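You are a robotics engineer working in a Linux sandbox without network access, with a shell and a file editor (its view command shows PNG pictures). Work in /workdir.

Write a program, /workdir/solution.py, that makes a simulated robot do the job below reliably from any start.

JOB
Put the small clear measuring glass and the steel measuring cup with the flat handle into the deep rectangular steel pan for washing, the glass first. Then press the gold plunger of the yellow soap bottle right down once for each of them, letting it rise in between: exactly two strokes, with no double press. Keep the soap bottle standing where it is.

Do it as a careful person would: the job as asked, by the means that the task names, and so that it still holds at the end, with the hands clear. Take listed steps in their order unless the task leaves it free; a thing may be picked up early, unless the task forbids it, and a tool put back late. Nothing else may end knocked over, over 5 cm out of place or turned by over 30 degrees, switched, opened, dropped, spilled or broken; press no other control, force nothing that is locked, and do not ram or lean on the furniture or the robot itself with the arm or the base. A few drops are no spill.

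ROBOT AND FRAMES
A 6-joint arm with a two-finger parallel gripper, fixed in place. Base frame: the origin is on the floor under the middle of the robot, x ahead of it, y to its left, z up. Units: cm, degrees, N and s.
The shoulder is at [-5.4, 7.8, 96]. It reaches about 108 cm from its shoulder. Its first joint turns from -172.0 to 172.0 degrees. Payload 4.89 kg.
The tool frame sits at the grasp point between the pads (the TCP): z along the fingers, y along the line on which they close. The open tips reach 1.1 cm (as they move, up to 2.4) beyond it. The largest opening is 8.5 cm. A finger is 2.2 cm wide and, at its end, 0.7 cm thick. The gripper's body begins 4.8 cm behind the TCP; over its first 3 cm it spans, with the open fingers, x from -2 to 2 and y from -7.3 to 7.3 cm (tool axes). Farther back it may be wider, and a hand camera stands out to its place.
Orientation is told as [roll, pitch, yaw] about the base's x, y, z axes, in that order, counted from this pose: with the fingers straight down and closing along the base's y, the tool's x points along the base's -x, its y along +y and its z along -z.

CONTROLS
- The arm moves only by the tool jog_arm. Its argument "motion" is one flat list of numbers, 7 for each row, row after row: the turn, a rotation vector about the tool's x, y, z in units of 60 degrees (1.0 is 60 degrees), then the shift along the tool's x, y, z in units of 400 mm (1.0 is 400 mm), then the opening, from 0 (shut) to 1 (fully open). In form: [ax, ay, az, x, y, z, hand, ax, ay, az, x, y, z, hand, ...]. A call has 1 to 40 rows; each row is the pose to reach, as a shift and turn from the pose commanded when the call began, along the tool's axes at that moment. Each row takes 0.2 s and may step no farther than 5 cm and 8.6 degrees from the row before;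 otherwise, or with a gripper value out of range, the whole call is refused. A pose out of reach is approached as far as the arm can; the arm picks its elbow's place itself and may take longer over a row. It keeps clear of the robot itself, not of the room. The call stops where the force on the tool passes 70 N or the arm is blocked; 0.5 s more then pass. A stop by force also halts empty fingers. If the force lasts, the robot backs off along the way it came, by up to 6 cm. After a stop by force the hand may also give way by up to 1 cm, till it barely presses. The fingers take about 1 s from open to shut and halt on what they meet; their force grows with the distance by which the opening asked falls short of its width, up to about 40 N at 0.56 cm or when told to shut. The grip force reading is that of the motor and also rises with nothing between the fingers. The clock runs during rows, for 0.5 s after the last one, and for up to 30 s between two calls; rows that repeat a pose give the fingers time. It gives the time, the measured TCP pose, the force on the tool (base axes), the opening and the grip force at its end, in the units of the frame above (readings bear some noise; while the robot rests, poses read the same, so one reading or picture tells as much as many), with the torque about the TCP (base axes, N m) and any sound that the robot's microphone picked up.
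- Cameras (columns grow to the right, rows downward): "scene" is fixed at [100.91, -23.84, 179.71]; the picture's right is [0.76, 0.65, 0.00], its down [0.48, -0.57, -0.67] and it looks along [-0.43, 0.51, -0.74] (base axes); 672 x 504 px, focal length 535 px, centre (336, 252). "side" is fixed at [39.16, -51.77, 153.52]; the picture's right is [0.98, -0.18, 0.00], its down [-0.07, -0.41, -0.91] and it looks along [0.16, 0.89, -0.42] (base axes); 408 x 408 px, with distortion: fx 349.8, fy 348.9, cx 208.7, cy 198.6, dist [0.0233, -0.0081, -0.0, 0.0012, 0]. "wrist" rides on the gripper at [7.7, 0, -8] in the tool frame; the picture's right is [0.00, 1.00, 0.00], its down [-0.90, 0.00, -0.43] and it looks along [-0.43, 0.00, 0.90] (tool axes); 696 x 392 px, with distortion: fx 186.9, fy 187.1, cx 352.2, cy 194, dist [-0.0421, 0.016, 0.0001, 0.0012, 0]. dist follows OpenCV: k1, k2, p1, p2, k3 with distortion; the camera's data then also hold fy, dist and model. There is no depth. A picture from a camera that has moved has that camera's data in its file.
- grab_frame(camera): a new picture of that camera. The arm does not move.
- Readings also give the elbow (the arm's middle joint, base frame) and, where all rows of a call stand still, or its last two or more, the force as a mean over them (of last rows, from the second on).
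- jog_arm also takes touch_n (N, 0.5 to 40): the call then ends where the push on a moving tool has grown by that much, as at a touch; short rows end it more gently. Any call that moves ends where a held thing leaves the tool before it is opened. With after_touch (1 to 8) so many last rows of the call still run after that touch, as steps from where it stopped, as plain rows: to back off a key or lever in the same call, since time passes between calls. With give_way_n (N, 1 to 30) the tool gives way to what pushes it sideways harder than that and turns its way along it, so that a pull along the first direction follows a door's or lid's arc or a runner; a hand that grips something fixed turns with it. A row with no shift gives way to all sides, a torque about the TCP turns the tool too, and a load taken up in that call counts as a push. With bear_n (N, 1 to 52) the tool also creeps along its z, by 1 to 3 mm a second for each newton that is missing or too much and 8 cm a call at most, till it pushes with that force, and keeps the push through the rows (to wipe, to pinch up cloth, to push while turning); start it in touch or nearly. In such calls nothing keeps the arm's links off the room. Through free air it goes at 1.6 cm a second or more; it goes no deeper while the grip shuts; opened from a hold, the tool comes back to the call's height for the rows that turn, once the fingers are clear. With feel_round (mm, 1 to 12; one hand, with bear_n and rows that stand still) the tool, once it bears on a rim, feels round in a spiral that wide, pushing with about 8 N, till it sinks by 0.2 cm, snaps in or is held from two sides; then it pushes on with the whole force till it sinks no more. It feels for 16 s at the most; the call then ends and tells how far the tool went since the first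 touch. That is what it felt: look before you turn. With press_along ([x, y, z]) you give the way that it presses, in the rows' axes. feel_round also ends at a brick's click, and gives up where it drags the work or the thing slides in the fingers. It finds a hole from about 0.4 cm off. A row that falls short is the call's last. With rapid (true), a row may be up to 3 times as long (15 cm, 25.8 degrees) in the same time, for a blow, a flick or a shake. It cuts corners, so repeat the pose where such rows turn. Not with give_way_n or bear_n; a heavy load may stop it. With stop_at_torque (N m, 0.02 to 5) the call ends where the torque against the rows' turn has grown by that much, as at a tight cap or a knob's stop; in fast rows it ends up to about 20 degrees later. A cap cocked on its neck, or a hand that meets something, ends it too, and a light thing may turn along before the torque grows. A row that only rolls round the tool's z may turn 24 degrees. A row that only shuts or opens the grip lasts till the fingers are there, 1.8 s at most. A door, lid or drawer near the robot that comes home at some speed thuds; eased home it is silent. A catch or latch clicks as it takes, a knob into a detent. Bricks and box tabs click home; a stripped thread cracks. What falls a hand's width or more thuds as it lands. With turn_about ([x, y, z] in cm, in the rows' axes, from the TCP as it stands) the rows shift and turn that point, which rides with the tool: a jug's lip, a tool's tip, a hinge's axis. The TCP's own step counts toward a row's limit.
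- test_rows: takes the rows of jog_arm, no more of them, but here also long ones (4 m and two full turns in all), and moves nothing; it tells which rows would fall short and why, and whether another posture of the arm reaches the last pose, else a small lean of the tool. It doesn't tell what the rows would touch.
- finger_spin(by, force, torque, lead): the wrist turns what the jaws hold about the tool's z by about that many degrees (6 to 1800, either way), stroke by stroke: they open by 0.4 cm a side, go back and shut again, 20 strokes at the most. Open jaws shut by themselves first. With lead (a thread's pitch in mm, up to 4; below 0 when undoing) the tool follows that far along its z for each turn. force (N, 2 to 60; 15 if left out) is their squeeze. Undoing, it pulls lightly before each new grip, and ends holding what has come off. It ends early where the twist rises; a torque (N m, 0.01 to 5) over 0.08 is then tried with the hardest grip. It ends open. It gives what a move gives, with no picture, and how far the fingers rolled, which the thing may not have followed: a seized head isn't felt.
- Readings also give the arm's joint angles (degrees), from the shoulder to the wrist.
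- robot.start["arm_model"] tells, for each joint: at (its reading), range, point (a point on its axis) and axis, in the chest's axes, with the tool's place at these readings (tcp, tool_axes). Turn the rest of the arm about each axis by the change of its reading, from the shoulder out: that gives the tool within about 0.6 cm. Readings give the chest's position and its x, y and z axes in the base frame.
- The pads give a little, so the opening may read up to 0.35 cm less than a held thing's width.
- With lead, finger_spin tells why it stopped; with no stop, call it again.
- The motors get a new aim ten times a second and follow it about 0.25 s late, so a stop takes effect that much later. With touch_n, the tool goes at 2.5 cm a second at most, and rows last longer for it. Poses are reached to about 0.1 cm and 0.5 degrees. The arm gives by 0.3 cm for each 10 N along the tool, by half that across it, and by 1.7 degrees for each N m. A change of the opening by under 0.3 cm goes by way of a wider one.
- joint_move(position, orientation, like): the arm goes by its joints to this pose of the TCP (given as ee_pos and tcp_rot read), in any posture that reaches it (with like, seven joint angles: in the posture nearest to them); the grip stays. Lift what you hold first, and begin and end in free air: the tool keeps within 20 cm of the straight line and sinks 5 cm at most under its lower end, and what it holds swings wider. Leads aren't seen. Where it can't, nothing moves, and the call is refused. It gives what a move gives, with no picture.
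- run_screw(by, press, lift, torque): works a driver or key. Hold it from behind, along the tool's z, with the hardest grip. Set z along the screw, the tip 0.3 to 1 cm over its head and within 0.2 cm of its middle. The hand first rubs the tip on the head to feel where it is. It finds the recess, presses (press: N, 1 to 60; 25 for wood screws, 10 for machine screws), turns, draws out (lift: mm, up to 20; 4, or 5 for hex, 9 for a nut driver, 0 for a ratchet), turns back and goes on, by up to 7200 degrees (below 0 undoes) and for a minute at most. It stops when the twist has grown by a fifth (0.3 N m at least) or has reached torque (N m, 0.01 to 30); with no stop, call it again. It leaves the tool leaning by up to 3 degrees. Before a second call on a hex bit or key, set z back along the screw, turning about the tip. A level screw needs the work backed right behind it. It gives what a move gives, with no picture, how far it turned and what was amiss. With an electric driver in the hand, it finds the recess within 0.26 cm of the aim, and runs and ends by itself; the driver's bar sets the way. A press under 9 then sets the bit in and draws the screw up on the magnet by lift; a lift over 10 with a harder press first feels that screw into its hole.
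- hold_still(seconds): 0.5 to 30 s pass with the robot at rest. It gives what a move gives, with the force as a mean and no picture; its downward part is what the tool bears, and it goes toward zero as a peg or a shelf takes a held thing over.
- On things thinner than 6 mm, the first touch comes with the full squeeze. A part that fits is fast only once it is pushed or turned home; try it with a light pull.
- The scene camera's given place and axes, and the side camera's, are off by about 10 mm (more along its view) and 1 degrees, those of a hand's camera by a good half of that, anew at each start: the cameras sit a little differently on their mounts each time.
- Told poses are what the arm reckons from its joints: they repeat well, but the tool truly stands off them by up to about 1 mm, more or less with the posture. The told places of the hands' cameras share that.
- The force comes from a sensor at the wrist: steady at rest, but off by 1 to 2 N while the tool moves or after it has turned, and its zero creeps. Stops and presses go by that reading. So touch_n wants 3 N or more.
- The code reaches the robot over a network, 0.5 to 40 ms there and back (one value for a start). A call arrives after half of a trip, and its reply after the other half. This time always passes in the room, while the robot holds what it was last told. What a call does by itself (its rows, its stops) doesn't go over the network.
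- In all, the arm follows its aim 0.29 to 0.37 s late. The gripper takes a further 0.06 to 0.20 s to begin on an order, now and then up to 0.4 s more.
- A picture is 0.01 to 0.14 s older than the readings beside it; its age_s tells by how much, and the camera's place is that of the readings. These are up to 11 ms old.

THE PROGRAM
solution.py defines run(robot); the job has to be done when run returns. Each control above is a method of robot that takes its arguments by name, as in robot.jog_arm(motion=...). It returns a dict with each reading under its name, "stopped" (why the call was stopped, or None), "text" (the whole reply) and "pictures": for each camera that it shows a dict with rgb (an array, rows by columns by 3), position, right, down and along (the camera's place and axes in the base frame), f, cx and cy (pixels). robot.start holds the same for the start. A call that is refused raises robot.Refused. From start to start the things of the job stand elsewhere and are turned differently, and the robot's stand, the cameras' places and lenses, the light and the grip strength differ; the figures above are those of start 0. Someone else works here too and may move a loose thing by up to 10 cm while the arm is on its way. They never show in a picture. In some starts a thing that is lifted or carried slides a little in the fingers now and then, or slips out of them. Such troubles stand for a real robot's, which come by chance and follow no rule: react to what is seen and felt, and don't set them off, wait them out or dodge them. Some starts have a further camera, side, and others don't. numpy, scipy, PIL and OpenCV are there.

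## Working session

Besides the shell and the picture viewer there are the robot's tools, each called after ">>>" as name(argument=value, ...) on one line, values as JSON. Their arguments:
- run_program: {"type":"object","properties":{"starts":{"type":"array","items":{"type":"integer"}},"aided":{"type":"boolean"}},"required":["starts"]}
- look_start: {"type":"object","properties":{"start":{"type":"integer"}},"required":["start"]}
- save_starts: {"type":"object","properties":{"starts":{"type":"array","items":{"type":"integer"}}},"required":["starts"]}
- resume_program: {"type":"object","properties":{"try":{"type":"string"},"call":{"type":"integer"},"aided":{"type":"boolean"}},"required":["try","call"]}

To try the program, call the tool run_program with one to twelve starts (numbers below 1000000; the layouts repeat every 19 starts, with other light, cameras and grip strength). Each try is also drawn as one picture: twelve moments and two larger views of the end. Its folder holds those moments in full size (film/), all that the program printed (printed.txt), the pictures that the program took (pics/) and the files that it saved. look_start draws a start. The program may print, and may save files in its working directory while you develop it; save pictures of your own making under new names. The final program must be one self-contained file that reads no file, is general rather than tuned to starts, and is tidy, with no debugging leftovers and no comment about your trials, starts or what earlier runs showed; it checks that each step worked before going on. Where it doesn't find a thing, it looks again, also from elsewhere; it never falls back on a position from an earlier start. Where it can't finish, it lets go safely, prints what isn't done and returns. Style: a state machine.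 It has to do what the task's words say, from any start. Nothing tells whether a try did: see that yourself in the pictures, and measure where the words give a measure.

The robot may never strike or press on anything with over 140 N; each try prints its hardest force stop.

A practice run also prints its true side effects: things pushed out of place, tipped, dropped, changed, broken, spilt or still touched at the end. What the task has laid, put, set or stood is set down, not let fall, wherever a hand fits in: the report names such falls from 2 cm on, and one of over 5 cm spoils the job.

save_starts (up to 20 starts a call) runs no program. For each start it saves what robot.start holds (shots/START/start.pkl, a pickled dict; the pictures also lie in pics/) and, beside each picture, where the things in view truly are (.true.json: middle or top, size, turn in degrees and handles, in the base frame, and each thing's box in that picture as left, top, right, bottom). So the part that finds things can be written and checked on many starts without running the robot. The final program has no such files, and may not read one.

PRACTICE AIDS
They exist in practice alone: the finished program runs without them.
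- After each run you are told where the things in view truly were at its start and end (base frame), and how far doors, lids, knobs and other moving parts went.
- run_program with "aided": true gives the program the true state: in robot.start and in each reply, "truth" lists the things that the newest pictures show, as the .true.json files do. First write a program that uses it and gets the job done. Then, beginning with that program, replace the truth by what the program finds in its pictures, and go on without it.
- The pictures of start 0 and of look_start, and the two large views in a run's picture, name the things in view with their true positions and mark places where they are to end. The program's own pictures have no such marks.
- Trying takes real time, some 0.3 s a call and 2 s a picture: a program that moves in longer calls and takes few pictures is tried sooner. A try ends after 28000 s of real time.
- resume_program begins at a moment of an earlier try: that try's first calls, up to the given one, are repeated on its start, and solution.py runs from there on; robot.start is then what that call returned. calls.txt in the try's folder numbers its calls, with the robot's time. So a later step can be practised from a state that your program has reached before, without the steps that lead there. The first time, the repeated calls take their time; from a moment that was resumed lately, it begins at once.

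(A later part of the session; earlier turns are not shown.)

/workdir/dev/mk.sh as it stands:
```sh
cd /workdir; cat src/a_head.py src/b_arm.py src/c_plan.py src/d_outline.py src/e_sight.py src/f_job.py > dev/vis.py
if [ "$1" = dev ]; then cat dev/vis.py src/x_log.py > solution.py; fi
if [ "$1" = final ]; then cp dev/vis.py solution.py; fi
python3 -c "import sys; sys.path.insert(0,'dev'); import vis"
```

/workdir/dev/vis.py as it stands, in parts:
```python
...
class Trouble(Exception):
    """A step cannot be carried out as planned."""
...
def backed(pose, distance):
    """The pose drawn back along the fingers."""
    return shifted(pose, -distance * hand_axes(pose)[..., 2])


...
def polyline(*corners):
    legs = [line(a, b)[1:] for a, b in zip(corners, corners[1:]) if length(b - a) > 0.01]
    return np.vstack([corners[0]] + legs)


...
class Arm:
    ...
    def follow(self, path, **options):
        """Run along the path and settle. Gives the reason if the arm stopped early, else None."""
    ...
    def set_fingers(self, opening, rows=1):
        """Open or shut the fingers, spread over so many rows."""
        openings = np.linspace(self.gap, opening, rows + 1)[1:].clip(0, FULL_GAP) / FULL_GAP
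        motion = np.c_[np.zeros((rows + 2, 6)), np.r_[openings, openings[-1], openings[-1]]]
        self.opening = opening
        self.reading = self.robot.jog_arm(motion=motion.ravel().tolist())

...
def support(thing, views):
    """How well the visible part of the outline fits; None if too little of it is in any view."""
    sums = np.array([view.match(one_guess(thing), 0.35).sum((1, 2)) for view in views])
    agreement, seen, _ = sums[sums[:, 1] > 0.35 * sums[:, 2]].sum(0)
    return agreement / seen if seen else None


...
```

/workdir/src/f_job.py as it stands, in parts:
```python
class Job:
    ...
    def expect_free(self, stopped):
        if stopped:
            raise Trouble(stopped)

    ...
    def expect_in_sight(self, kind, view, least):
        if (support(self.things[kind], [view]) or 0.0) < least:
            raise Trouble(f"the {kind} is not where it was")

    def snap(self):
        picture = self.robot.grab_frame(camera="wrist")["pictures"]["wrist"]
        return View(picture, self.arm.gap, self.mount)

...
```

```bash
cd /workdir && cat src/c_plan.py src/d_outline.py
```

```text
CAMERA_BALLS = np.array([(8.5, 0, -9.3, 2.6), (5.5, 0, -11.5, 1.5), (-4.8, 0, -8.5, 2.2), (-4.8, 0, -11, 2.2)])


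def hand_balls(gap):
    """Balls [x, y, z, radius] in the tool frame that cover the hand at this opening."""
    tip = finger_tip(gap)
    balls = [(0, 0, z, 4.2) for z in (-10.5, -14, -18, -22, -26)]
    for side in (-1, 1):
        balls += [(x, side * (gap / 2 + 0.4), tip - z, 0.55)
                  for x in (-0.6, 0.6) for z in (0.5, 1.8, 3.1)]
        balls += [(0, side * (gap / 2 + 1.3), tip - 5.0, 1.6), (0, side * 1.8, -6.8, 2.0),
                  (0, side * (4.7 + gap / 10), -7.0, 1.8), (0, side * 4.5, -9.5, 1.8)]
    return np.vstack([CAMERA_BALLS, balls])


def load_balls(thing, grasp):
    """Balls in the tool frame that cover a thing held at this grasp."""
    if thing.kind == "glass":
        balls = np.array([(0, 0, 1.9, 2.2), (0, 0, 4.0, 2.5), (0, 0, 6.0, 3.0)])
    else:
        ring = level(np.arange(0.0, 360.0, 45.0))
        balls = np.vstack([np.c_[ring * (radius - 1.2) + z * UP, np.full(8, 1.3)]
                           for radius, z in ((CUP_FOOT, 1.3), (CUP_RIM, 4.2))]
                          + [(x, 0, CUP_HEIGHT, 1.0) for x in np.linspace(5, HANDLE_END - 1, 5)])
    return np.c_[(thing.to_base(balls[:, :3]) - grasp[:3]) @ hand_axes(grasp), balls[:, 3]]


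def beyond_rim(points):
    """Level distance of points, in the pan's own frame, outside its rim (below 0 within)."""
    corner = np.abs(points[..., :2]) - (PAN_HALF - PAN_CORNER)
    return length(np.maximum(corner, 0)) + np.minimum(corner.max(-1), 0) - PAN_CORNER


def in_pan(pan, thing):
    return beyond_rim(pan.to_own(thing.at)) < -PAN_FOOT_INSET


def distance_to(thing, points):
    """Distance from points to a thing's surface."""
    own = thing.to_own(points)
    x, y, z = np.moveaxis(own, -1, 0)

    def slab(outside, low, high):
        beyond = np.maximum(low - z, z - high)
        return (np.hypot(np.maximum(outside, 0), np.maximum(beyond, 0))
                + np.minimum(np.maximum(outside, beyond), 0))

    if thing.kind == "pan":
        out = beyond_rim(own)
        wall = np.interp(z, [0, PAN_HEIGHT], [PAN_FOOT_INSET, PAN_FLANGE])
        flange = np.abs(out + PAN_FLANGE / 2) - PAN_FLANGE / 2
        return np.minimum(slab(np.abs(out + wall), 0, PAN_HEIGHT),
                          slab(flange, PAN_HEIGHT - 0.5, PAN_HEIGHT))
    radial = np.hypot(x, y)
    if thing.kind == "bottle":
        return np.minimum(slab(radial - BOTTLE_RADIUS, 0, PLUNGER_HEIGHT),
                          slab(radial - NOZZLE_REACH, PLUNGER_HEIGHT - 2, PLUNGER_HEIGHT))
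    if thing.kind == "glass":
        return slab(radial - GLASS_RIM, 0, GLASS_HEIGHT)
    handle = np.hypot(x - x.clip(0, HANDLE_END - HANDLE_HALF), y) - HANDLE_HALF
    return np.minimum(slab(radial - CUP_RIM, 0, CUP_HEIGHT), slab(handle, CUP_HEIGHT - 0.5, CUP_HEIGHT))


class Planner:
    """Chooses hand poses and paths that the arm reaches and that keep clear of the things."""
    HEADINGS = np.arange(0.0, 360.0, 10.0)
    LEANS = (0.0, 8.0, -8.0, 16.0, -16.0, 24.0, -24.0, 32.0, 40.0)
    AMPLE, LEAST = 2.5, 0.6
    STANDOFF, LIFT, CARRY_HEIGHT = 7.0, 2.0, PAN_HEIGHT + 3.5
    # The point on a thing's axis that the fingers aim at, and how far they go past it.
    GRIPS = {("glass", "upright"): (GLASS_HEIGHT - 0.6, 1.9), ("glass", "lying"): (5.0, 0.0),
             ("cup", "upright"): (CUP_HEIGHT - 0.5, 2.4), ("cup", "upside down"): (1.0, 1.9),
             ("cup", "lying left"): (2.4, 1.0), ("cup", "lying right"): (2.4, 1.0)}

    def __init__(self, reach, things):
        self.reach, self.things = reach, things

    def clearance(self, poses, balls, without=None):
        """Least distance of the balls and the wrist from the known things, for each pose."""
        points = poses[..., None, :3] + balls[:, :3] @ np.swapaxes(hand_axes(poses), -1, -2)
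        points = np.concatenate([points, np.stack(self.reach.solve(poses)[2:], -2)], -2)
        radii = np.r_[balls[:, 3], 6.0, 6.5]
        least = np.full(poses.shape[:-1], 50.0)
        for kind, thing in self.things.items():
            if kind != without:
                least = np.minimum(least, (distance_to(thing, points) - radii).min(-1))
        return least

    def room(self, stages, balls, without=None):
        """Clearance over several stages of many candidate moves; -inf where out of reach."""
        good = np.all([self.reach.allows(poses) for poses in stages], 0)
        room = np.full(len(good), -np.inf)
        room[good] = np.min([self.clearance(poses[good], balls, without) for poses in stages], 0)
        return room

    def ranked(self, room, cost):
        """Indices of the candidates with room enough, the best first."""
        merit = np.minimum(room, self.AMPLE) - cost
        order = np.argsort(-merit)
        return order[room[order] > self.LEAST]

    def stretch_cost(self, poses):
        return np.abs(poses[:, 4]) / 40.0 + np.maximum(2.0 - self.reach.slack(poses), 0) / 4.0

    def around(self, point, heading=0.0):
        turns = grid(heading + self.HEADINGS, self.LEANS)
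        return self.reach.unwound(np.c_[np.tile(point, (len(turns), 1)), turns])

    def viewpoint(self, point, distance, heading, gap):
        """A pose with the fingers aimed at the point from that far, at about that heading."""
        poses = backed(self.around(point), distance)
        cost = self.stretch_cost(poses) + np.abs(poses[:, 3] - heading) / 60.0
        best = self.ranked(self.room([poses], hand_balls(gap)) - 1.0, cost)
        if not len(best):
            raise Trouble("there is no place to look from")
        return poses[best[0]]

    def grasps(self, thing, now, failed):
        """Grasps across the thing's body, unlike those that failed; the best first."""
        height, depth = self.GRIPS[thing.kind, thing.rest]
        poses = backed(self.around(thing.to_base(height * UP), thing.yaw), -depth)
        askew = np.abs(wrap(2 * (poses[:, 3] - thing.yaw))) / 2
        if thing.rest.startswith("lying"):
            poses, cost = poses[askew < 11.0], askew[askew < 11.0] / 15.0
        elif thing.kind == "cup":
            poses, cost = poses[askew < 51.0], askew[askew < 51.0] / 150.0
        else:
            cost = 0.0
        lean = np.radians(poses[:, 4])
        lowest = finger_tip(WIDTH[thing.kind] - 1.0) * np.cos(lean) + 1.1 * np.abs(np.sin(lean))
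        poses[:, 2] = np.maximum(poses[:, 2], thing.at[2] + 0.4 + lowest)
        stages = [backed(poses, back) for back in np.linspace(0, self.STANDOFF, 4)]
        stages += [shifted(poses, self.LIFT * UP), self.reach.within(shifted(poses, 6.0 * UP))]
        room = np.minimum(self.room(stages, hand_balls(FULL_GAP), thing.kind),
                          self.clearance(poses, CAMERA_BALLS))
        cost = cost + self.stretch_cost(poses) + np.abs(poses[:, 3] - now[3]) / 900.0
        for pose in failed:
            cost += 0.5 * (np.abs(poses[:, 3] - pose[3]) < 25.0)
        return poses[self.ranked(room, cost)]

    def berth(self, thing, grasp):
        """The hand pose at which to set the held thing on the pan's floor, and its room."""
        pan, bottle = self.things["pan"], self.things["bottle"]
        spots = grid(np.arange(-9, 9.1, 1.5), np.arange(-6, 6.1, 1.5), [PAN_FLOOR], self.HEADINGS)
        feet, headings = pan.to_base(spots[:, :3]), spots[:, 3]
        tcp = feet + spin(headings - grasp[3]) @ (grasp[:3] - thing.at)
        poses = self.reach.unwound(np.c_[tcp, headings, np.full(len(tcp), grasp[4])])
        load = load_balls(thing, grasp)
        room = self.room([poses], load, thing.kind)
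        keep = room > self.LEAST
        poses, spots, room = poses[keep], spots[keep], room[keep]
        hand = hand_balls(FULL_GAP)
        lowering = [shifted(poses, rise * UP) for rise in np.linspace(0, self.CARRY_HEIGHT, 5)]
        leaving = [backed(poses, back) for back in (3.5, self.STANDOFF)]
        room = np.minimum(self.room(lowering, np.vstack([hand, load]), thing.kind),
                          self.room(leaving, hand, thing.kind))
        cost = np.abs(poses[:, 3] - grasp[3]) / 400.0 + self.stretch_cost(lowering[-1])
        if thing.kind == "glass":
            corner = np.sign(pan.to_own(bottle.at)[:2]) * (-7.5, 4.5)
            cost += length(spots[:, :2] - corner) / 4.0
        else:
            cost -= np.minimum(room, 5.0) / 10.0
        best = self.ranked(room, cost)
        return (poses[best[0]], room[best[0]]) if len(best) else (None, -np.inf)

    def pick(self, thing, now, failed):
        """The best grasp from which the thing can also be carried to the pan and set down."""
        usable = []
        for grasp in self.grasps(thing, now, failed)[:12]:
            berth, room = self.berth(thing, grasp)
            if berth is None:
                continue
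            balls = np.vstack([hand_balls(WIDTH[thing.kind]), load_balls(thing, grasp)])
            above = shifted(berth, self.CARRY_HEIGHT * UP)
            if self.route(shifted(grasp, self.LIFT * UP), above, balls, thing.kind) is None:
                continue
            usable.append((room, grasp))
            if room > self.AMPLE - 0.9:
                break
        if not usable:
            raise Trouble(f"there is no clear way to take the {thing.kind}")
        return max(usable, key=lambda entry: entry[0])[1]

    def pressing(self, now):
        """The hand pose at which the shut fingers just touch the top of the plunger."""
        poses = backed(self.around(self.things["bottle"].to_base(PLUNGER_HEIGHT * UP)), SHUT_TIP)
        poses[:, 2] += 1.1 * np.abs(np.sin(np.radians(poses[:, 4])))
        stages = [shifted(poses, rise * UP) for rise in (-2.0, 4.0)]
        cost = self.stretch_cost(poses) + np.abs(poses[:, 3] - now[3]) / 600.0
        best = self.ranked(self.room(stages, hand_balls(0.0), "bottle"), cost)
        if not len(best):
            raise Trouble("the plunger is out of reach")
        return poses[best[0]]

    def paths(self, start, end):
        """Ways from start to end: straight, over or round; if low by the pan, also away from it first."""
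        low = min(start[2], end[2]) < COUNTER + PAN_HEIGHT + 2.0
        paths = [] if low else [line(start, end)]
        aside = level(bearing(end - start) + 90.0)
        outsets = [start]
        if low and "pan" in self.things:
            pan = self.things["pan"]
            own = pan.to_own(start[:3]) * (1, 1, 0)
            away = own - own.clip(-np.r_[PAN_HALF, 0], np.r_[PAN_HALF, 0])
            if 0 < length(away) < 10.0:
                outsets.append(shifted(start, 3.0 * level(pan.yaw + bearing(away))))
        for outset in outsets:
            for height in max(start[2], end[2]) + np.array([0.0, 4.0, 9.0, 15.0, 22.0]):
                first, last = (shifted(pose, (height - pose[2]) * UP) for pose in (outset, end))
                for turned, detour in grid([0.5, 0.0, 1.0], [0, 6, -6, 12, -12]):
                    middle = shifted((first + last) / 2, detour * aside)
                    middle[3:] = first[3:] + turned * (last[3:] - first[3:])
                    paths.append(polyline(start, outset, first, middle, last, end))
        return sorted(paths, key=lambda path: length(np.diff(path, axis=0) * (1, 1, 3, 0.1, 0.1)).sum())

    def route(self, start, end, balls, without=None):
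        """The lowest and shortest path that keeps its distance from the things, or None."""
        end = self.reach.unwound(end)
        ends = self.clearance(np.array([start, end]), balls, without)
        least, roomiest = min(self.LEAST, ends.min() - 0.3), None
        for path in self.paths(start, end):
            path = np.vstack([self.reach.within(path[1:-1]), end])
            room = self.clearance(path, balls, without)
            away = length(path[:, None, :2] - [start[:2], end[:2]])
            if np.all(room > np.minimum(ends - 0.4 + away / 4.0, self.AMPLE).min(1)):
                return path
            if room.min() > least + 0.1:
                least, roomiest = room.min(), path
        return roomiest


def strokes(points, tangents, weights):
    """Edge points with their tangents and weights, as rows of seven numbers.

    A weight's sign tells on which side of the tangent the thing lies.
    """
    shape = np.broadcast_shapes(points.shape[:-1], tangents.shape[:-1], np.shape(weights))
    rows = np.empty(shape + (7,), np.float32)
    rows[..., :3], rows[..., 3:6], rows[..., 6] = points, tangents, weights
    return rows


def joined(*parts):
    lead = np.broadcast_shapes(*(part.shape[:-2] for part in parts))
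    return np.concatenate([np.broadcast_to(part, lead + part.shape[-2:]) for part in parts], -2)


def weighted(part, positive, negative=None):
    """The strokes with their weights scaled; the negative ones apart, if that is asked."""
    scale = np.where(part[..., 6] > 0, positive, positive if negative is None else negative)
    return strokes(part[..., :3], part[..., 3:6], part[..., 6] * scale)


def cone_outline(eye, low, high, count):
    """Top circle, bottom circle and both sides of a cone whose ends are (radius, height).

    On the circles the weights are 1 along the silhouette, -1 within it and 0 where hidden.
    """
    slope = (high[0] - low[0]) / (high[1] - low[1])
    above = eye[..., 2:] - low[1]
    limit = (low[0] + slope * above) / (length(eye[..., :2])[..., None] + 1e-6)
    toward = bearing(eye)[..., None]
    angles = np.linspace(0.0, 360.0, count, endpoint=False)
    facing = np.where(np.cos(np.radians(angles - toward)) > limit, 1.0, -1.0)
    top = strokes(high[0] * level(angles) + high[1] * UP, level(angles + 90), -facing)
    bottom = strokes(low[0] * level(angles) + low[1] * UP, level(angles + 90),
                     np.where(above > 0, np.maximum(facing, 0), 1.0))
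    side = np.repeat([1.0, -1.0], count // 4)
    heights = np.tile(np.linspace(low[1], high[1], count // 4 + 2)[1:-1], 2)[:, None]
    outward = level(toward + side * np.degrees(np.arccos(limit.clip(-1, 1))))
    sides = strokes((low[0] + slope * (heights - low[1])) * outward + heights * UP,
                    slope * outward + UP, side * (np.abs(limit) < 1))
    return top, bottom[..., ::2, :], sides


def rim_loop(inset, corner, count):
    """A level loop that follows the pan's rim at an inset."""
    angles = np.concatenate([np.linspace(90.0 * k, 90.0 * k + 90.0, 8) for k in range(5)])[:33]
    centres = np.repeat([(1, 1), (-1, 1), (-1, -1), (1, -1), (1, 1)], 8, 0)[:33]
    loop = corner * level(angles) + np.c_[centres * (PAN_HALF - inset - corner),
                                          np.full(33, PAN_HEIGHT - 0.2)]
    run = np.r_[0.0, np.cumsum(length(np.diff(loop, axis=0)))]
    spots = np.linspace(0.0, run[-1], count, endpoint=False)
    here, ahead = (np.stack([np.interp(spots + step, run, column) for column in loop.T], -1)
                   for step in (0.0, 0.1))
    return strokes(here, (ahead - here) / 0.1, 1.0)


def pan_outline(eye, detail):
    return [("light", joined(rim_loop(0.0, PAN_CORNER, 20 * detail),
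                             rim_loop(PAN_FLANGE, PAN_CORNER - 0.9, 28 * detail)))]


def bottle_outline(eye, detail):
    """The gold parts: the plunger's head and the collar under it."""
    head = (PLUNGER_RADIUS, PLUNGER_HEIGHT - 0.8), (PLUNGER_RADIUS, PLUNGER_HEIGHT)
    top, bottom, sides = cone_outline(eye, *head, 12 * detail)
    collar = cone_outline(eye, (1.42, 12.3), (1.42, 14.0), 8 * detail)[2]
    return [("gold", joined(weighted(top, 1.0, 0.0), weighted(joined(bottom, sides, collar), 0.5)))]


def glass_outline(eye, detail):
    """The glass darkens and tints what lies behind it, but its flanks may shine."""
    top, bottom, sides = cone_outline(eye, (GLASS_FOOT, 0), (GLASS_RIM - 0.03, GLASS_HEIGHT), 20 * detail)
    return [("light", joined(weighted(top, 0.3, 0.6), weighted(bottom, 0.6), sides)),
            ("shade", weighted(top, 1.0, 0.0)),
            ("green", joined(weighted(top, 0.7, 0.0), weighted(sides, 0.7)))]


def cup_outline(eye, detail):
    top, bottom, sides = cone_outline(eye, (CUP_FOOT, 0), (CUP_RIM, CUP_HEIGHT - 0.2), 20 * detail)
    along = np.linspace(0.08, 1.0, 5 * detail)
    x = CUP_RIM + along * (HANDLE_END - HANDLE_HALF - CUP_RIM)
    half, z = HANDLE_HALF - 0.2 * (1 - along), np.full(len(along), CUP_HEIGHT - 0.3)
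    flanks = [strokes(np.c_[x, side * half, z], level(0.0), 1.0) for side in (1, -1)]
    angles = np.array([-50.0, 0.0, 50.0])
    end = strokes(HANDLE_HALF * level(angles) + (x[-1], 0.0, z[-1]), level(angles + 90), 1.0)
    return [("light", joined(top, weighted(joined(bottom, sides), 0.4))), ("light", joined(*flanks, end))]


def pads_outline(eye, detail):
    """The pale edge faces of the open fingers' pads, in the tool frame."""
    corners = np.array([(1.1, 4.4, -2.65), (1.1, 5.0, -2.65), (1.1, 5.0, 0.95), (1.1, 4.4, 0.95)])
    parts = []
    for start, end, count in zip(corners, np.roll(corners, -1, 0), (3, 6, 3, 6)):
        points = np.linspace(start, end, count * detail + 2)[1:-1]
        parts += [strokes(points * (1, side, 1), (end - start) * (1, side, 1), -side) for side in (1, -1)]
    return [("shade", joined(*parts))]


# Each gives the parts of a thing's outline, as seen from an eye in the thing's own frame,
# and for each part the channel of the picture in which it shows.
OUTLINES = {"pan": pan_outline, "bottle": bottle_outline, "glass": glass_outline, "cup": cup_outline,
            "pads": pads_outline}
```

```bash
cd /workdir && cat src/e_sight.py
```

```text
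class View:
    """One picture of the wrist camera, with the edge maps made from it.

    All views share the mount: the camera's shift and turn from its told place.
    """
    FINE, NEAR = 3, 48.0
    GRAIN = {"light": (1.0, 0.012), "shade": (1.0, 0.012), "green": (1.5, 0.001), "gold": (1.0, 0.012)}

    def __init__(self, picture, gap, mount):
        self.rgb = picture["rgb"]
        self.told_axes = np.array([picture["right"], picture["down"], picture["along"]], float)
        self.told_eye = np.array(picture["position"], float)
        self.focal = np.array([picture["f"], picture.get("fy", picture["f"])], np.float32)
        self.centre = np.array([picture["cx"], picture["cy"]], np.float32)
        self.dist = [float(k) for k in picture.get("dist", np.zeros(5))]
        self.mount = mount
        self.free = self._beside_hand(gap)
        self.dull = self._without_colour()
        self.maps = {}

    @property
    def axes(self):
        return Rotation.from_rotvec(self.mount[3:], degrees=True).as_matrix() @ self.told_axes

    @property
    def eye(self):
        return self.told_eye + self.mount[:3] @ self.told_axes

    def pixels(self, points):
        """Columns and rows of points that are given in the camera's axes."""
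        depth = np.maximum(points[..., 2], 0.5)
        x, y = (points[..., 0] / depth).clip(-3, 3), (points[..., 1] / depth).clip(-3, 3)
        k1, k2, p1, p2, k3 = self.dist
        r2 = x * x + y * y
        gain = 1 + r2 * (k1 + r2 * (k2 + r2 * k3))
        bent = (x * gain + 2 * p1 * x * y + p2 * (r2 + 2 * x * x),
                y * gain + 2 * p2 * x * y + p1 * (r2 + 2 * y * y))
        return np.stack(bent, -1) * self.focal + self.centre

    def _beside_hand(self, gap):
        """1 where the picture shows the room, 0 where it may show the hand."""
        free = np.zeros(self.rgb.shape[:2], np.float32)
        free[3:-3, 3:-3] = 1
        inner, tip = gap / 2 - 0.25, finger_tip(gap) + 0.35
        parts = [((-1.3, 1.3), (inner, inner + 1.4), (tip, tip - 4.2)),
                 ((-1.6, 2.1), (inner, inner + 3.5), (tip - 4.2, -4.5)),
                 ((-2.0, 2.2), (0, 8.0), (-4.6, -6.5))]
        for part in parts:
            for side in (1, -1):
                corners = (grid(*part) * (1, side, 1) - CAMERA_PLACE) @ CAMERA_AXES.T
                cv2.fillConvexPoly(free, cv2.convexHull(self.pixels(corners).astype(np.int32)), 0)
        return free

    def _without_colour(self):
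        """0 on and beside things that are too vivid to be steel or glass, else 1."""
        smooth = cv2.blur(self.rgb, (3, 3))
        return cv2.erode(np.float32(smooth.min(2) + 8.0 > 0.35 * smooth.max(2)), np.ones((7, 7)))

    def gradient(self, channel):
        if channel not in self.maps:
            red, green, blue = np.moveaxis(self.rgb.astype(np.float32), -1, 0)
            total = red + green + blue + 30
            if channel == "gold":
                image = (np.minimum(red, 1.4 * green) - blue) / (total + 30)
            elif channel == "green":
                image = (green - red) / total
            else:
                image = -np.log(total)
            if channel == "light":
                image -= cv2.GaussianBlur(image, (0, 0), 3.0)
            image = cv2.GaussianBlur(image, (0, 0), self.GRAIN[channel][0])
            self.maps[channel] = np.dstack([cv2.Sobel(image, cv2.CV_32F, *order, scale=1 / 8)
                                            for order in ((1, 0), (0, 1))])
        return self.maps[channel]

    def directions(self, channel, blur):
        """Edge directions of about unit length, spread by the blur; for light, of either sign."""
        gradient = self.gradient(channel)
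        x, y = np.moveaxis(gradient, -1, 0) / np.hypot(length(gradient), self.GRAIN[channel][1])
        field = np.dstack([x * x - y * y, 2 * x * y] if channel == "light" else [x, y])
        field *= self.free[..., None]
        if channel == "light":
            field *= self.dull[..., None]
        if blur:
            field = cv2.GaussianBlur(field, (0, 0), blur) * float(np.hypot(1, blur / 2.5))
        return np.dstack([field, self.free])

    def edges(self, thing, detail=FINE):
        """Channel, pixel places, normals and weights of the edges that the thing would show."""
        axes, origin = thing.frame()
        eye = np.einsum("...i,...ij->...j", self.eye - origin, axes).astype(np.float32)
        turn = np.swapaxes(self.axes @ axes, -1, -2).astype(np.float32)
        for channel, rows in OUTLINES[thing.kind](eye, detail):
            points = (rows[..., :3] - eye[..., None, :]) @ turn
            normals = np.cross(rows[..., 3:6] @ turn, points)[..., :2]
            normals /= length(normals)[..., None] + 1e-6
            yield channel, self.pixels(points), normals, rows[..., 6] * (points[..., 2] > 3)

    def match(self, guesses, slack):
        """For each part of many guesses: agreement with the picture, weight in view, whole weight."""
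        distances = length(guesses.at - self.eye)
        blur = 0.5 * slack * self.focal[0] / np.percentile(distances, 30)
        batches, fields = [], {}
        for first in range(0, len(distances), 3000):
            some = slice(first, first + 3000)
            batch, parts = replace(guesses, at=guesses.at[some], yaw=guesses.yaw[some]), []
            for channel, places, normals, weights in self.edges(batch, 1 if slack > 0.5 else self.FINE):
                if channel not in fields:
                    fields[channel] = self.directions(channel, blur)
                seen = cv2.remap(fields[channel], places, None, cv2.INTER_LINEAR)
                x, y = np.moveaxis(normals, -1, 0)
                if channel == "light":
                    x, y, weights = x * x - y * y, 2 * x * y, np.abs(weights)
                parts.append([np.sum((seen[..., 0] * x + seen[..., 1] * y) * weights, -1),
                              np.sum(seen[..., 2] * np.abs(weights), -1), np.sum(np.abs(weights), -1)])
            batches.append(np.swapaxes(parts, 0, 1))
        sums = np.concatenate(batches, -1)
        sums[:2] *= np.minimum(self.NEAR / distances, 1.0) ** 2
        return sums

    def offsets(self, thing, window):
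        """How far along each outline normal the nearest clear edge lies, and how sure that is."""
        steps = np.arange(-2 * window, 2 * window + 0.1, 0.25, dtype=np.float32)
        found = []
        for channel, places, normals, weights in self.edges(thing):
            rays = places[:, None] + steps[:, None] * normals[:, None]
            gradient = cv2.remap(self.gradient(channel), rays, None, cv2.INTER_CUBIC)
            across = np.einsum("ijk,ik->ij", gradient, normals) * np.sign(weights)[:, None]
            across = np.abs(across) if channel == "light" else np.maximum(across, 0)
            clear = (across / np.hypot(length(gradient), self.GRAIN[channel][1])) ** 3
            peak = (across > np.roll(across, 1, 1)) & (across >= np.roll(across, -1, 1))
            merit = clear * across ** 0.25 * peak * np.exp(-0.5 * (steps / window) ** 2)
            merit *= cv2.remap(self.free, rays, None, cv2.INTER_NEAREST)
            best = np.arange(len(places)), merit.argmax(1)
            found.append((steps[best[1]], clear[best] * (merit[best] > 0) * np.abs(weights)))
        return np.concatenate(found, 1)


def scores(guesses, views, slack=0.0):
    """How well each guess fits the views, from about 0 to 1; slack forgives so many cm.

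    A part that is hidden in all views, or fits worse than the rest, draws the score down.
    """
    agreement, seen, whole = sum(view.match(guesses, slack) for view in views)
    due = np.maximum(seen, whole * max(0.3, 0.6 / len(views))) + 1e-6
    mean = agreement.sum(0) / due.sum(0)
    return mean - 1.2 * np.maximum(mean * due - agreement, 0).sum(0) / due.sum(0)


def one_guess(thing):
    return replace(thing, at=thing.at[None], yaw=np.array([thing.yaw]))


def scored(thing, views):
    return replace(thing, score=float(scores(one_guess(thing), views)[0]))


def support(thing, views):
    """How well the visible part of the outline fits; None if too little of it is in any view."""
    sums = np.array([view.match(one_guess(thing), 0.35).sum((1, 2)) for view in views])
    agreement, seen, _ = sums[sums[:, 1] > 0.35 * sums[:, 2]].sum(0)
    return agreement / seen if seen else None


def fit(things, views, mount=None):
    """Slide the things' outlines onto the pictured edges; if given, adjust the mount too."""
    own = 3 * len(things)
    state = prior = np.r_[np.zeros(own), [] if mount is None else mount]
    spread = np.r_[np.tile([3.0, 3.0, 15.0], len(things)), 0.12, 0.15, 0.2, 0.5, 0.5, 0.5][:len(state)]

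    def placed(values):
        if mount is not None:
            mount[:] = values[own:]
        return [replace(thing, at=thing.at + (x, y, 0), yaw=thing.yaw + turn)
                for thing, (x, y, turn) in zip(things, values[:own].reshape(-1, 3))]

    def drawn(values):
        parts = [part[1:3] for thing in placed(values) for view in views for part in view.edges(thing)]
        return np.concatenate(parts, 1)

    for window in (3.0, 2.0, 1.5, 1.5) if mount is None else (4.0, 3.0, 2.0, 2.0, 1.5, 1.5):
        found = [view.offsets(thing, window) for thing in placed(state) for view in views]
        offsets, sureness = np.concatenate(found, 1)
        places, normals = drawn(state)
        slopes = np.stack([np.sum((drawn(state + 0.02 * unit)[0] - places) * normals, 1) / 0.02
                           for unit in np.eye(len(state))], 1)
        step = np.zeros(len(state))
        for _ in range(4):
            weights = 0.2 * sureness / (1 + ((offsets - slopes @ step) / (0.6 * window)) ** 2)
            step = np.linalg.solve(slopes.T @ (slopes * weights[:, None]) + np.diag(spread ** -2.0),
                                   slopes.T @ (weights * offsets) - (state - prior) / spread ** 2)
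        state = state + step
    return [scored(thing, views) for thing in placed(state)]


def mount_from_pads(views):
    """The camera's shift on its mount, from where the open pads show in all the views."""
    view = copy(views[0])
    view.rgb, view.maps = np.mean([each.rgb for each in views], 0), {}
    view.told_eye, view.told_axes, view.mount = CAMERA_PLACE, CAMERA_AXES, np.zeros(6)
    view.free = np.ones_like(view.free)
    best = np.zeros(3)
    for step, count in ((0.2, 13), (0.08, 4), (0.02, 4)):
        shifts = best + step * grid(*[np.arange(-count, count + 1)] * 3)
        values = scores(Thing("pads", -shifts @ CAMERA_AXES, np.zeros(len(shifts))), [view], step)
        best = shifts[values.argmax()]
    return np.r_[best, 0.0, 0.0, 0.0]


def leaders(places, values, count, cell):
    """Indices of the best guesses, one to a cell of that size in x, y and yaw."""
    order = np.argsort(-values)[:40 * count]
    first = np.unique(np.round(places[order] / cell), axis=0, return_index=True)[1]
    return order[np.sort(first)[:count]]


def search(kind, rest, spots, views, count=1):
    """The best places for a thing near the spots, found from coarse to fine; the best first."""
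    if kind == "bottle" or (kind, rest) == ("glass", "upright"):
        turn, yaws, turns = 1.0, [0.0], [0]
    else:
        turn = 6.0 if kind == "pan" else 12.0
        yaws, turns = turn * np.arange(30), [-1, 0, 1]
    places = np.c_[np.repeat(spots, len(yaws), 0), np.tile(yaws, len(spots))]
    step = np.array([SPOT_STEP, SPOT_STEP, 1.0, turn])
    for keep, cell in ((400, 1.0), (80, 2.5), (20, 10.0)):
        values = scores(Thing(kind, places[:, :3], places[:, 3], rest), views, step[0])
        places = places[leaders(places, values, keep, cell * step)]
        step = step / 2
        places = (places[:, None] + step * grid([-1, 0, 1], [-1, 0, 1], [0], turns)).reshape(-1, 4)
    values = scores(Thing(kind, places[:, :3], places[:, 3], rest), views)
    best = []
    for place in places[np.argsort(-values)]:
        if len(best) <= count and all(length(place[:3] - other.at) > 2.0 for other in best):
            best.append(Thing(kind, place[:3], place[3], rest))
    return best_first(fit([thing], views)[0] for thing in best)[:count]


def best_first(things):
    return sorted(things, key=lambda thing: -thing.score)


def spots_round(centre, radius):
    """Level places within the radius, as close together as a search needs them."""
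    offsets = grid(*[np.arange(-radius, radius + 0.1, SPOT_STEP)] * 2, [0])
    return centre + offsets[length(offsets) <= radius]
```

```bash
cd /workdir && cat src/f_job.py; cat src/x_log.py src/y_sab.py
```

```text
class Job:
    """The job as a state machine: each state is a method that returns the next state."""
    SURE = {"pan": 0.5, "bottle": 0.6, "glass": 0.32, "cup": 0.5}
    SWEEPS = ((66.0, 33.0, (54, 32, 10, -12)), (72.0, 30.0, (64, 43, 21, -1, -23)),
              (58.0, 38.0, (70, 45, 20, -5, -30)))
    MOST_SETBACKS, MOST_SWEEPS = 14, 7

    def __init__(self, robot):
        self.robot, self.arm = robot, Arm(robot)
        self.things = {}
        self.plan = Planner(self.arm.reach, self.things)
        self.mount = np.zeros(6)
        self.waiting, self.strokes = ["glass", "cup"], 0
        self.leads = {kind: [] for kind in self.waiting}
        self.views, self.tried = [], []
        self.grasp = self.berth = self.press_pose = None
        self.held = self.handled = self.laid = False
        self.setbacks = self.sweeps = self.looks = 0

    def run(self):
        state = self.survey
        while state:
            try:
                state = state()
            except (Trouble, self.robot.Refused) as trouble:
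                print(f"Setback in {state.__name__}: {trouble}")
                self.setbacks += 1
                if state == self.give_up:
                    state = self.report
                else:
                    state = self.recover if self.setbacks < self.MOST_SETBACKS else self.give_up

    @property
    def kind(self):
        """The thing whose turn it is."""
        return self.waiting[0]

    # Moving and looking.

    def go(self, pose, load=None, without=None):
        balls = hand_balls(max(self.arm.opening, self.arm.gap))
        balls = balls if load is None else np.vstack([balls, load])
        path = self.plan.route(self.arm.pose, pose, balls, without)
        if path is None:
            raise Trouble("there is no clear path")
        self.expect_free(self.arm.follow(path))

    def expect_free(self, stopped):
        if stopped:
            raise Trouble(stopped)

    def check_hold(self):
        if self.arm.gap < WIDTH[self.kind] / 2:
            raise Trouble(f"the {self.kind} has slipped out")

    def expect_in_sight(self, kind, view, least):
        if (support(self.things[kind], [view]) or 0.0) < least:
            raise Trouble(f"the {kind} is not where it was")

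    def snap(self):
        picture = self.robot.grab_frame(camera="wrist")["pictures"]["wrist"]
        return View(picture, self.arm.gap, self.mount)

    def look(self, point, distance, headings):
        """Views of the point from headings that count from the way out of the robot."""
        outward = bearing(point - self.arm.reach.pivot)
        if abs(outward + headings[0] - self.arm.pose[3]) > abs(outward + headings[-1] - self.arm.pose[3]):
            headings = headings[::-1]
        views = []
        for heading in headings:
            self.go(self.plan.viewpoint(point, distance, outward + heading, self.arm.opening))
            views.append(self.snap())
        return views

    def sweep(self):
        """Views of the whole counter, from other places each time."""
        radius, height, azimuths = self.SWEEPS[self.sweeps % len(self.SWEEPS)]
        self.sweeps += 1
        pivot = self.arm.reach.pivot
        if bearing(self.arm.position - pivot) < np.mean(azimuths):
            azimuths = azimuths[::-1]
        views = []
        for azimuth in azimuths:
            place = pivot + radius * level(float(azimuth))
            self.go(np.r_[place[:2], COUNTER + height, azimuth + 180.0, -12.0])
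            views.append(self.snap())
        return views

    def counter_spots(self):
        foot = np.r_[self.arm.reach.pivot[:2], COUNTER]
        spots = spots_round(foot, 106.0)
        return spots[(length(spots - foot) > 42.0) & (np.abs(bearing(spots - foot) - 22.0) < 60.0)]

    def candidates(self, kind, spots, views, count=1):
        """Where the glass or cup may be, on the counter or in the pan; fallen over only if handled."""
        rim = beyond_rim(self.things["pan"].to_own(spots))
        spots = np.c_[spots[:, :2], COUNTER + PAN_FLOOR * (rim < 0)]
        handled = self.handled and kind == self.kind
        spots = spots[(rim > 0) | (handled & (rim < -PAN_FOOT_INSET - 1.0))]
        found = search(kind, "upright", spots, views, count)
        if handled and (count > 1 or found[0].score < self.SURE[kind] + 0.12):
            for rest in list(RESTS[kind])[1:]:
                found += [replace(thing, score=thing.score - 0.06)
                          for thing in search(kind, rest, spots, views, count)]
        return best_first(found)[:count]

    def has_moved(self, kind, views):
        """Check a known thing against new views; if it clearly stands elsewhere, note its new place."""
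        old = self.things[kind]
        still_there = support(old, views)
        if still_there is None or still_there > 0.3:
            return False
        new = search(kind, old.rest, spots_round(old.at, 12.0), views)[0]
        if new.score < max(self.SURE[kind], still_there + 0.25):
            return False
        if kind == "pan":
            turn = wrap(2 * (new.yaw - old.yaw)) / 2
            for name, thing in self.things.items():
                if name != kind and in_pan(old, thing):
                    self.things[name] = carried(thing, old.at, new.at, turn)
        self.things[kind] = new
        return True

    # The states.

    def survey(self):
        """Find the pan and the bottle, learn how the camera sits, and gather leads for the rest."""
        if self.sweeps >= self.MOST_SWEEPS:
            return self.give_up
        views, spots = self.sweep(), self.counter_spots()
        if self.sweeps == 1:
            self.mount[:] = mount_from_pads(views)
        bottle = search("bottle", "upright", spots + PAN_FLOOR * UP, views)[0]
        pan = search("pan", "upright", spots_round(bottle.at - PAN_FLOOR * UP, 17.0), views)[0]
        if min(pan.score - self.SURE["pan"], bottle.score - self.SURE["bottle"]) < 0:
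            raise Trouble("the pan with the soap bottle is not in sight")
        first = "pan" not in self.things
        self.things.update(pan=pan, bottle=bottle)
        if first:
            close = self.look(pan.at + PAN_HEIGHT * UP, 19.0, (70.0, 180.0, 290.0))
            self.things["pan"], self.things["bottle"] = fit([pan, bottle], views + close, self.mount)
        for kind in self.waiting:
            self.leads[kind] = self.candidates(kind, spots, views, 3)
            self.things[kind] = self.leads[kind][0]
        return self.find if self.waiting else self.aim

    def find(self):
        """Follow the leads with two close views each, until the thing is seen beyond doubt."""
        leads, kind = self.leads[self.kind], self.kind
        while leads:
            lead = leads.pop(0)
            for _ in range(3):
                turn = 35.0 * (0, -1, 1)[self.looks % 3]
                self.looks += 1
                self.views = self.look(lead.at + 4.0 * UP, 17.0, (130.0 + turn, 230.0 + turn))
                self.has_moved("pan", self.views)
                spots = spots_round(lead.at, 14.0)
                thing = self.candidates(kind, spots, self.views)[0]
                expected = self.laid and length(thing.at - self.things[kind].at) < 2.0
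                if thing.score > self.SURE[kind] * (0.8 if expected else 1.0):
                    self.things[kind] = thing
                    return self.next_step if self.laid and in_pan(self.things["pan"], thing) else self.approach
                lead = self.candidates(kind, spots, self.views[-1:])[0]
                if lead.score < 0.9 * self.SURE[kind]:
                    break
        return self.survey

    def approach(self):
        """Bring the open hand over the thing and make sure that it is still there."""
        for other in self.waiting[1:]:
            self.has_moved(other, self.views)
        thing, leads = self.things[self.kind], self.leads[self.kind]
        leads.insert(len(leads) if len(self.tried) % 3 == 2 else 0, thing)
        self.laid = False
        self.grasp = self.plan.pick(thing, self.arm.pose, self.tried)
        self.go(backed(self.grasp, self.plan.STANDOFF))
        view = self.snap()
        if self.has_moved(self.kind, [view]):
            leads[0] = self.things[self.kind]
            return self.find
        self.tried.append(self.grasp)
        self.expect_in_sight(self.kind, view, 0.25)
        self.things[self.kind] = fit([thing], self.views + [view])[0]
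        self.grasp = shifted(self.grasp, self.things[self.kind].at - thing.at)
        return self.grip

    def grip(self):
        """Lower the hand round the thing, shut it, and check the width."""
        arm = self.arm
        self.handled = True
        path = polyline(arm.pose, backed(self.grasp, self.plan.STANDOFF - 0.5), self.grasp)
        self.expect_free(arm.follow(path[1:], touch_n=5.0))
        self.expect_in_sight(self.kind, self.snap(), 0.1)
        arm.set_fingers(0.0, 6)
        if not -1.3 < arm.gap - WIDTH[self.kind] < 0.4:
            raise Trouble(f"the fingers did not close across the {self.kind}")
        self.grasp, self.held = arm.pose, True
        self.expect_free(arm.move(shifted(self.grasp, self.plan.LIFT * UP)))
        return self.carry

    def carry(self):
        """Take the thing to above a free place in the pan."""
        thing = self.things[self.kind]
        self.check_hold()
        self.berth = self.plan.berth(thing, self.grasp)[0]
        if self.berth is None:
            raise Trouble(f"there is no room for the {self.kind} in the pan")
        self.go(shifted(self.berth, self.plan.CARRY_HEIGHT * UP), load_balls(thing, self.grasp), self.kind)
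        self.check_hold()
        return self.carry if self.has_moved("pan", [self.snap()]) else self.lower

    def lower(self):
        """Set the thing on the pan's floor by touch, let go, and draw back."""
        arm = self.arm
        for push in (4.0, 7.0, 7.0):
            before = arm.position[2]
            touched = arm.move(shifted(self.berth, -1.5 * UP), touch_n=push)
            self.check_hold()
            height = arm.position[2] - self.berth[2]
            if not touched or height < 0.6 or before - arm.position[2] < 0.3:
                break
        if not touched or height > 4.5:
            raise Trouble(f"the {self.kind} did not come to rest on the pan's floor")
        thing = carried(self.things[self.kind], self.grasp[:3], self.berth[:3], self.berth[3] - self.grasp[3])
        self.things[self.kind], self.leads[self.kind] = thing, [thing]
        arm.set_fingers(FULL_GAP, 6)
        self.held, self.laid = False, True
        self.expect_free(arm.move(backed(arm.pose, self.plan.STANDOFF)))
        return self.find

    def next_step(self):
        """The thing has been seen in the pan: go on to the next one, or to the soap."""
        self.waiting.pop(0)
        self.tried, self.handled, self.laid = [], False, False
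        return self.find if self.waiting else self.aim

    def aim(self):
        """Find the plunger from close by and bring the shut fingers over it."""
        self.arm.set_fingers(0.0)
        views = self.look(self.things["bottle"].to_base(PLUNGER_HEIGHT * UP), 10.0, (110.0, 230.0))
        bottle = search("bottle", "upright", spots_round(self.things["bottle"].at, 12.0), views)[0]
        if bottle.score < self.SURE["bottle"]:
            return self.survey
        self.things["bottle"] = bottle
        self.press_pose = self.plan.pressing(self.arm.pose)
        self.go(shifted(self.press_pose, 4.0 * UP), without="bottle")
        return self.press

    def press(self):
        """One stroke: down in one go until the plunger bottoms, then up and clear of it."""
        arm, top = self.arm, self.press_pose
        self.expect_in_sight("bottle", self.snap(), 0.4)
        self.expect_free(arm.move(shifted(top, 1.0 * UP)))
        idle = arm.rest()
        arm.push_down(1.0 + STROKE + 0.9, 15, touch_n=35.0)
        for _ in range(6):
            force, depth = arm.rest() - idle, top[2] - arm.position[2]
            if force > 20.0 or depth > STROKE + 1.0:
                break
            arm.push_down(0.3)
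        bottomed = force > 15.0 and abs(depth - STROKE) < 0.6
        self.strokes += bottomed
        self.expect_free(arm.move(shifted(top, 4.0 * UP)))
        if not bottomed:
            raise Trouble("the plunger did not go down")
        arm.rest(1.0)
        return self.press if self.strokes < 2 else self.withdraw

    def withdraw(self):
        self.rise()
        return self.report

    def rise(self):
        pose = self.arm.pose
        self.expect_free(self.arm.move(shifted(pose, max(TRAVEL_HEIGHT - pose[2], 0.0) * UP)))

    def let_go(self):
        """Free the hand: put a held thing back where it was taken, and draw away."""
        arm = self.arm
        if self.held and arm.gap < WIDTH[self.kind] / 2:
            self.leads[self.kind] = [replace(self.things[self.kind], at=np.r_[arm.position[:2], COUNTER])]
        elif self.held:
            load = load_balls(self.things[self.kind], self.grasp)
            self.go(self.arm.reach.within(shifted(self.grasp, 4.0 * UP)), load, self.kind)
            arm.move(shifted(self.grasp, -1.0 * UP), touch_n=4.0)
        self.held = False
        arm.set_fingers(FULL_GAP, 6)
        if arm.position[2] < TRAVEL_HEIGHT - 4.0:
            self.expect_free(arm.move(backed(arm.pose, self.plan.STANDOFF)))

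    def recover(self):
        self.let_go()
        if "pan" not in self.things:
            return self.survey
        return self.find if self.waiting else self.aim if self.strokes < 2 else self.withdraw

    def give_up(self):
        self.let_go()
        return self.withdraw

    def report(self):
        undone = [f"the {kind} is not in the pan" for kind in self.waiting]
        if self.strokes < 2:
            undone.append(f"{self.strokes} of the 2 soap strokes are made")
        print("Not done: " + "; ".join(undone) if undone else "Done.")


def run(robot):
    Job(robot).run()


# ---- dev logging tail ----
import pickle, time, builtins, traceback
np.set_printoptions(suppress=True, precision=2)
OUT = []
def print(*a): OUT.append(' '.join(map(str, a)))
def _truth(r, old):
    for t in r.get('truth', []):
        n = t['name']; c = np.array(t['centre'], float)
        if n == 'steel pan': k = Thing('pan', np.r_[c[:2], COUNTER], t['yaw'])
        elif n == 'measuring glass': k = Thing('glass', np.r_[c[:2], t['foot_top_z'][0]], 0., 'upright', t['tilt'])
        elif n == 'measuring cup': k = Thing('cup', np.r_[c[:2], t['foot_top_z'][0]] - 4.35 * level(t['yaw']), t['yaw'], 'upright', t['tilt'])
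        elif n == 'soap pump': k = Thing('bottle', np.r_[t['handles'][0][:2], COUNTER + PAN_FLOOR])
        else: continue
        o = old.get(k.kind)
        if o is not None and (length(o.at - k.at) > 0.12 or abs(o.score - k.score) > 2): print('      truth', k.kind, o.at, '->', k.at, 'd %.1f' % length(o.at - k.at), 'yaw', t.get('yaw'), 'tilt', t.get('tilt'))
        old[k.kind] = k
class Proxy:
    def __init__(s, r): s.r = r; s.start = r.start; s.Refused = r.Refused; s.log = []; s.T = {}; s.tag = ''; s.last = r.start; _truth(r.start, s.T)
    def grab_frame(s, **k):
        r = s.r.grab_frame(**k); _truth(r, s.T); p = dict(r['pictures']['wrist']); p['rgb'] = cv2.imencode('.png', p['rgb'])[1]
        s.log.append((s.tag, dict(pictures={'wrist': p}, truth=r.get('truth', [])), s.last, s.job.mount.copy())); return r
    def __getattr__(s, n):
        def f(**k):
            r = s.last = getattr(s.r, n)(**k)
            if r['stopped'] or r.get('sound'): print('    stop', r['time_s'], r['ee_pos'], r['ft_force'], r['finger_gap'], str(r['stopped'])[:70], r.get('sound', ''))
            if n == 'hold_still' and s.tag == 'press': print('    rest', r['ee_pos'][2], r['ft_force'])
            return r
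        return f
SABOTAGE = None
def run(robot):
    px = Proxy(robot); j = px.job = Job(px); seq = []
    def desc(t):
        T = px.T.get(t.kind)
        return f"{t.kind} {t.rest[:7]} {t.at[:2]} y{t.yaw:.0f} s{t.score:.2f}" + (f" err {length((t.at - T.at)[:2]):.2f}" if T else '')
    def wrapped(name):
        f = getattr(j, name)
        def g():
            px.tag = name; seq.append(name[:2]); print(name, px.last['time_s'], j.arm.pose.round(1), 'gap', j.arm.gap, 'pic', len(px.log)); return f()
        g.__name__ = name; setattr(j, name, g)
    for n in 'survey find approach grip carry lower next_step aim press withdraw recover give_up report'.split(): wrapped(n)
    G = globals(); s0, c0 = G['search'], G['scored']; depth = [0]
    def s1(kind, rest, spots, views, count=1):
        depth[0] += 1; r = s0(kind, rest, spots, views, count); depth[0] -= 1; print('   search', len(views), *[desc(t) + ' |' for t in r]); return r
    def c1(t, views, *a):
        r = c0(t, views, *a)
        if not depth[0]: print('   scored', len(views), *a, desc(r))
        return r
    u0 = G['support']
    def u1(t, views):
        r = u0(t, views); print('   support', len(views), t.kind, r and round(r, 2)); return r
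    G['search'], G['scored'], G['support'] = s1, c1, u1
    import os
    if SABOTAGE: SABOTAGE(j, px)
    try: j.run()
    except Exception: print(traceback.format_exc()); builtins.print(OUT[-1][-600:])
    finally:
        pickle.dump(px.log, open('log2.pkl', 'wb')); open('out.txt', 'w').write('\n'.join(OUT) + '\n')
        builtins.print(' '.join(seq), '|', *[o[:50] for o in OUT if o.startswith(('Setback', 'Done', 'Not done'))][-4:])


def SABOTAGE(j, px):
    rng = np.random.default_rng(int(abs(px.start['ee_pos'][0] * 1000 + px.start['pictures']['wrist']['rgb'].sum()) % 99991))
    done = set(); carry = j.carry; a = j.arm
    def sab():
        if j.kind in done: return carry()
        done.add(j.kind); mode = rng.choice(MODES); th = j.things[j.kind]; print('SABOTAGE', j.kind, mode); builtins.print('sab', j.kind, mode, end='; ')
        load = load_balls(th, j.grasp)
        if mode == 'tilt':
            p = shifted(a.pose, (2.5 if j.kind == 'glass' else 7) * UP); a.move(p); p = a.pose
            for lean in sorted((45., -40., 70., -30), key=lambda l: -abs(l - p[4])):
                if j.kind == 'glass' and abs(lean - p[4]) > 60: continue
                q = p.copy(); q[4] = lean
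                if a.reach.allows(q) and j.plan.clearance(line(p, q), np.vstack([hand_balls(8.5), load]), j.kind).min() > 0.5: a.move(q); break
        else:
            b = j.plan.berth(th, j.grasp)[0]
            path = j.plan.route(a.pose, shifted(b, 13.5 * UP), np.vstack([hand_balls(a.gap), load]), j.kind)
            if mode == 'way':
                out = [i for i, q in enumerate(path) if beyond_rim(j.things['pan'].to_own(q[:3])) > 5] or [0]
                path = path[:max(out[-1], 3)]
            a.follow(path)
        a.set_fingers(FULL_GAP); a.rest(1); a.set_fingers(0.)
        return carry()
    sab.__name__ = 'carry'; j.carry = sab
```

```bash
cd /workdir && python3 - <<'E'
import re
p='src/f_job.py'; s=open(p).read()
s=s.replace('''        if (support(self.things[kind], [view]) or 0.0) < least:
            raise Trouble(f"the {kind} is not where it was")''','''        seen = support(self.things[kind], [view])
        if seen is not None and seen < least:
            raise Trouble(f"the {kind} is not where it was")''')
s=s.replace('''        self.handled = True
        path = polyline(arm.pose, backed(self.grasp, self.plan.STANDOFF - 0.5), self.grasp)
        self.expect_free(arm.follow(path[1:], touch_n=5.0))
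        self.expect_in_sight(self.kind, self.snap(), 0.1)
        arm.set_fingers(0.0, 6)
''','''        self.handled = True
        path = polyline(arm.pose, backed(self.grasp, self.plan.STANDOFF - 0.5), self.grasp)
        self.expect_free(arm.follow(path[1:], touch_n=5.0))
        self.expect_in_sight(self.kind, self.snap(), 0.1)
        arm.set_fingers(0.0, 6)
''')
open(p,'w').write(s)
E
sh dev/mk.sh final; ls runs | tail -5
```

```text
009_start25
010_start1
010_start15
010_start2
010_start4
```

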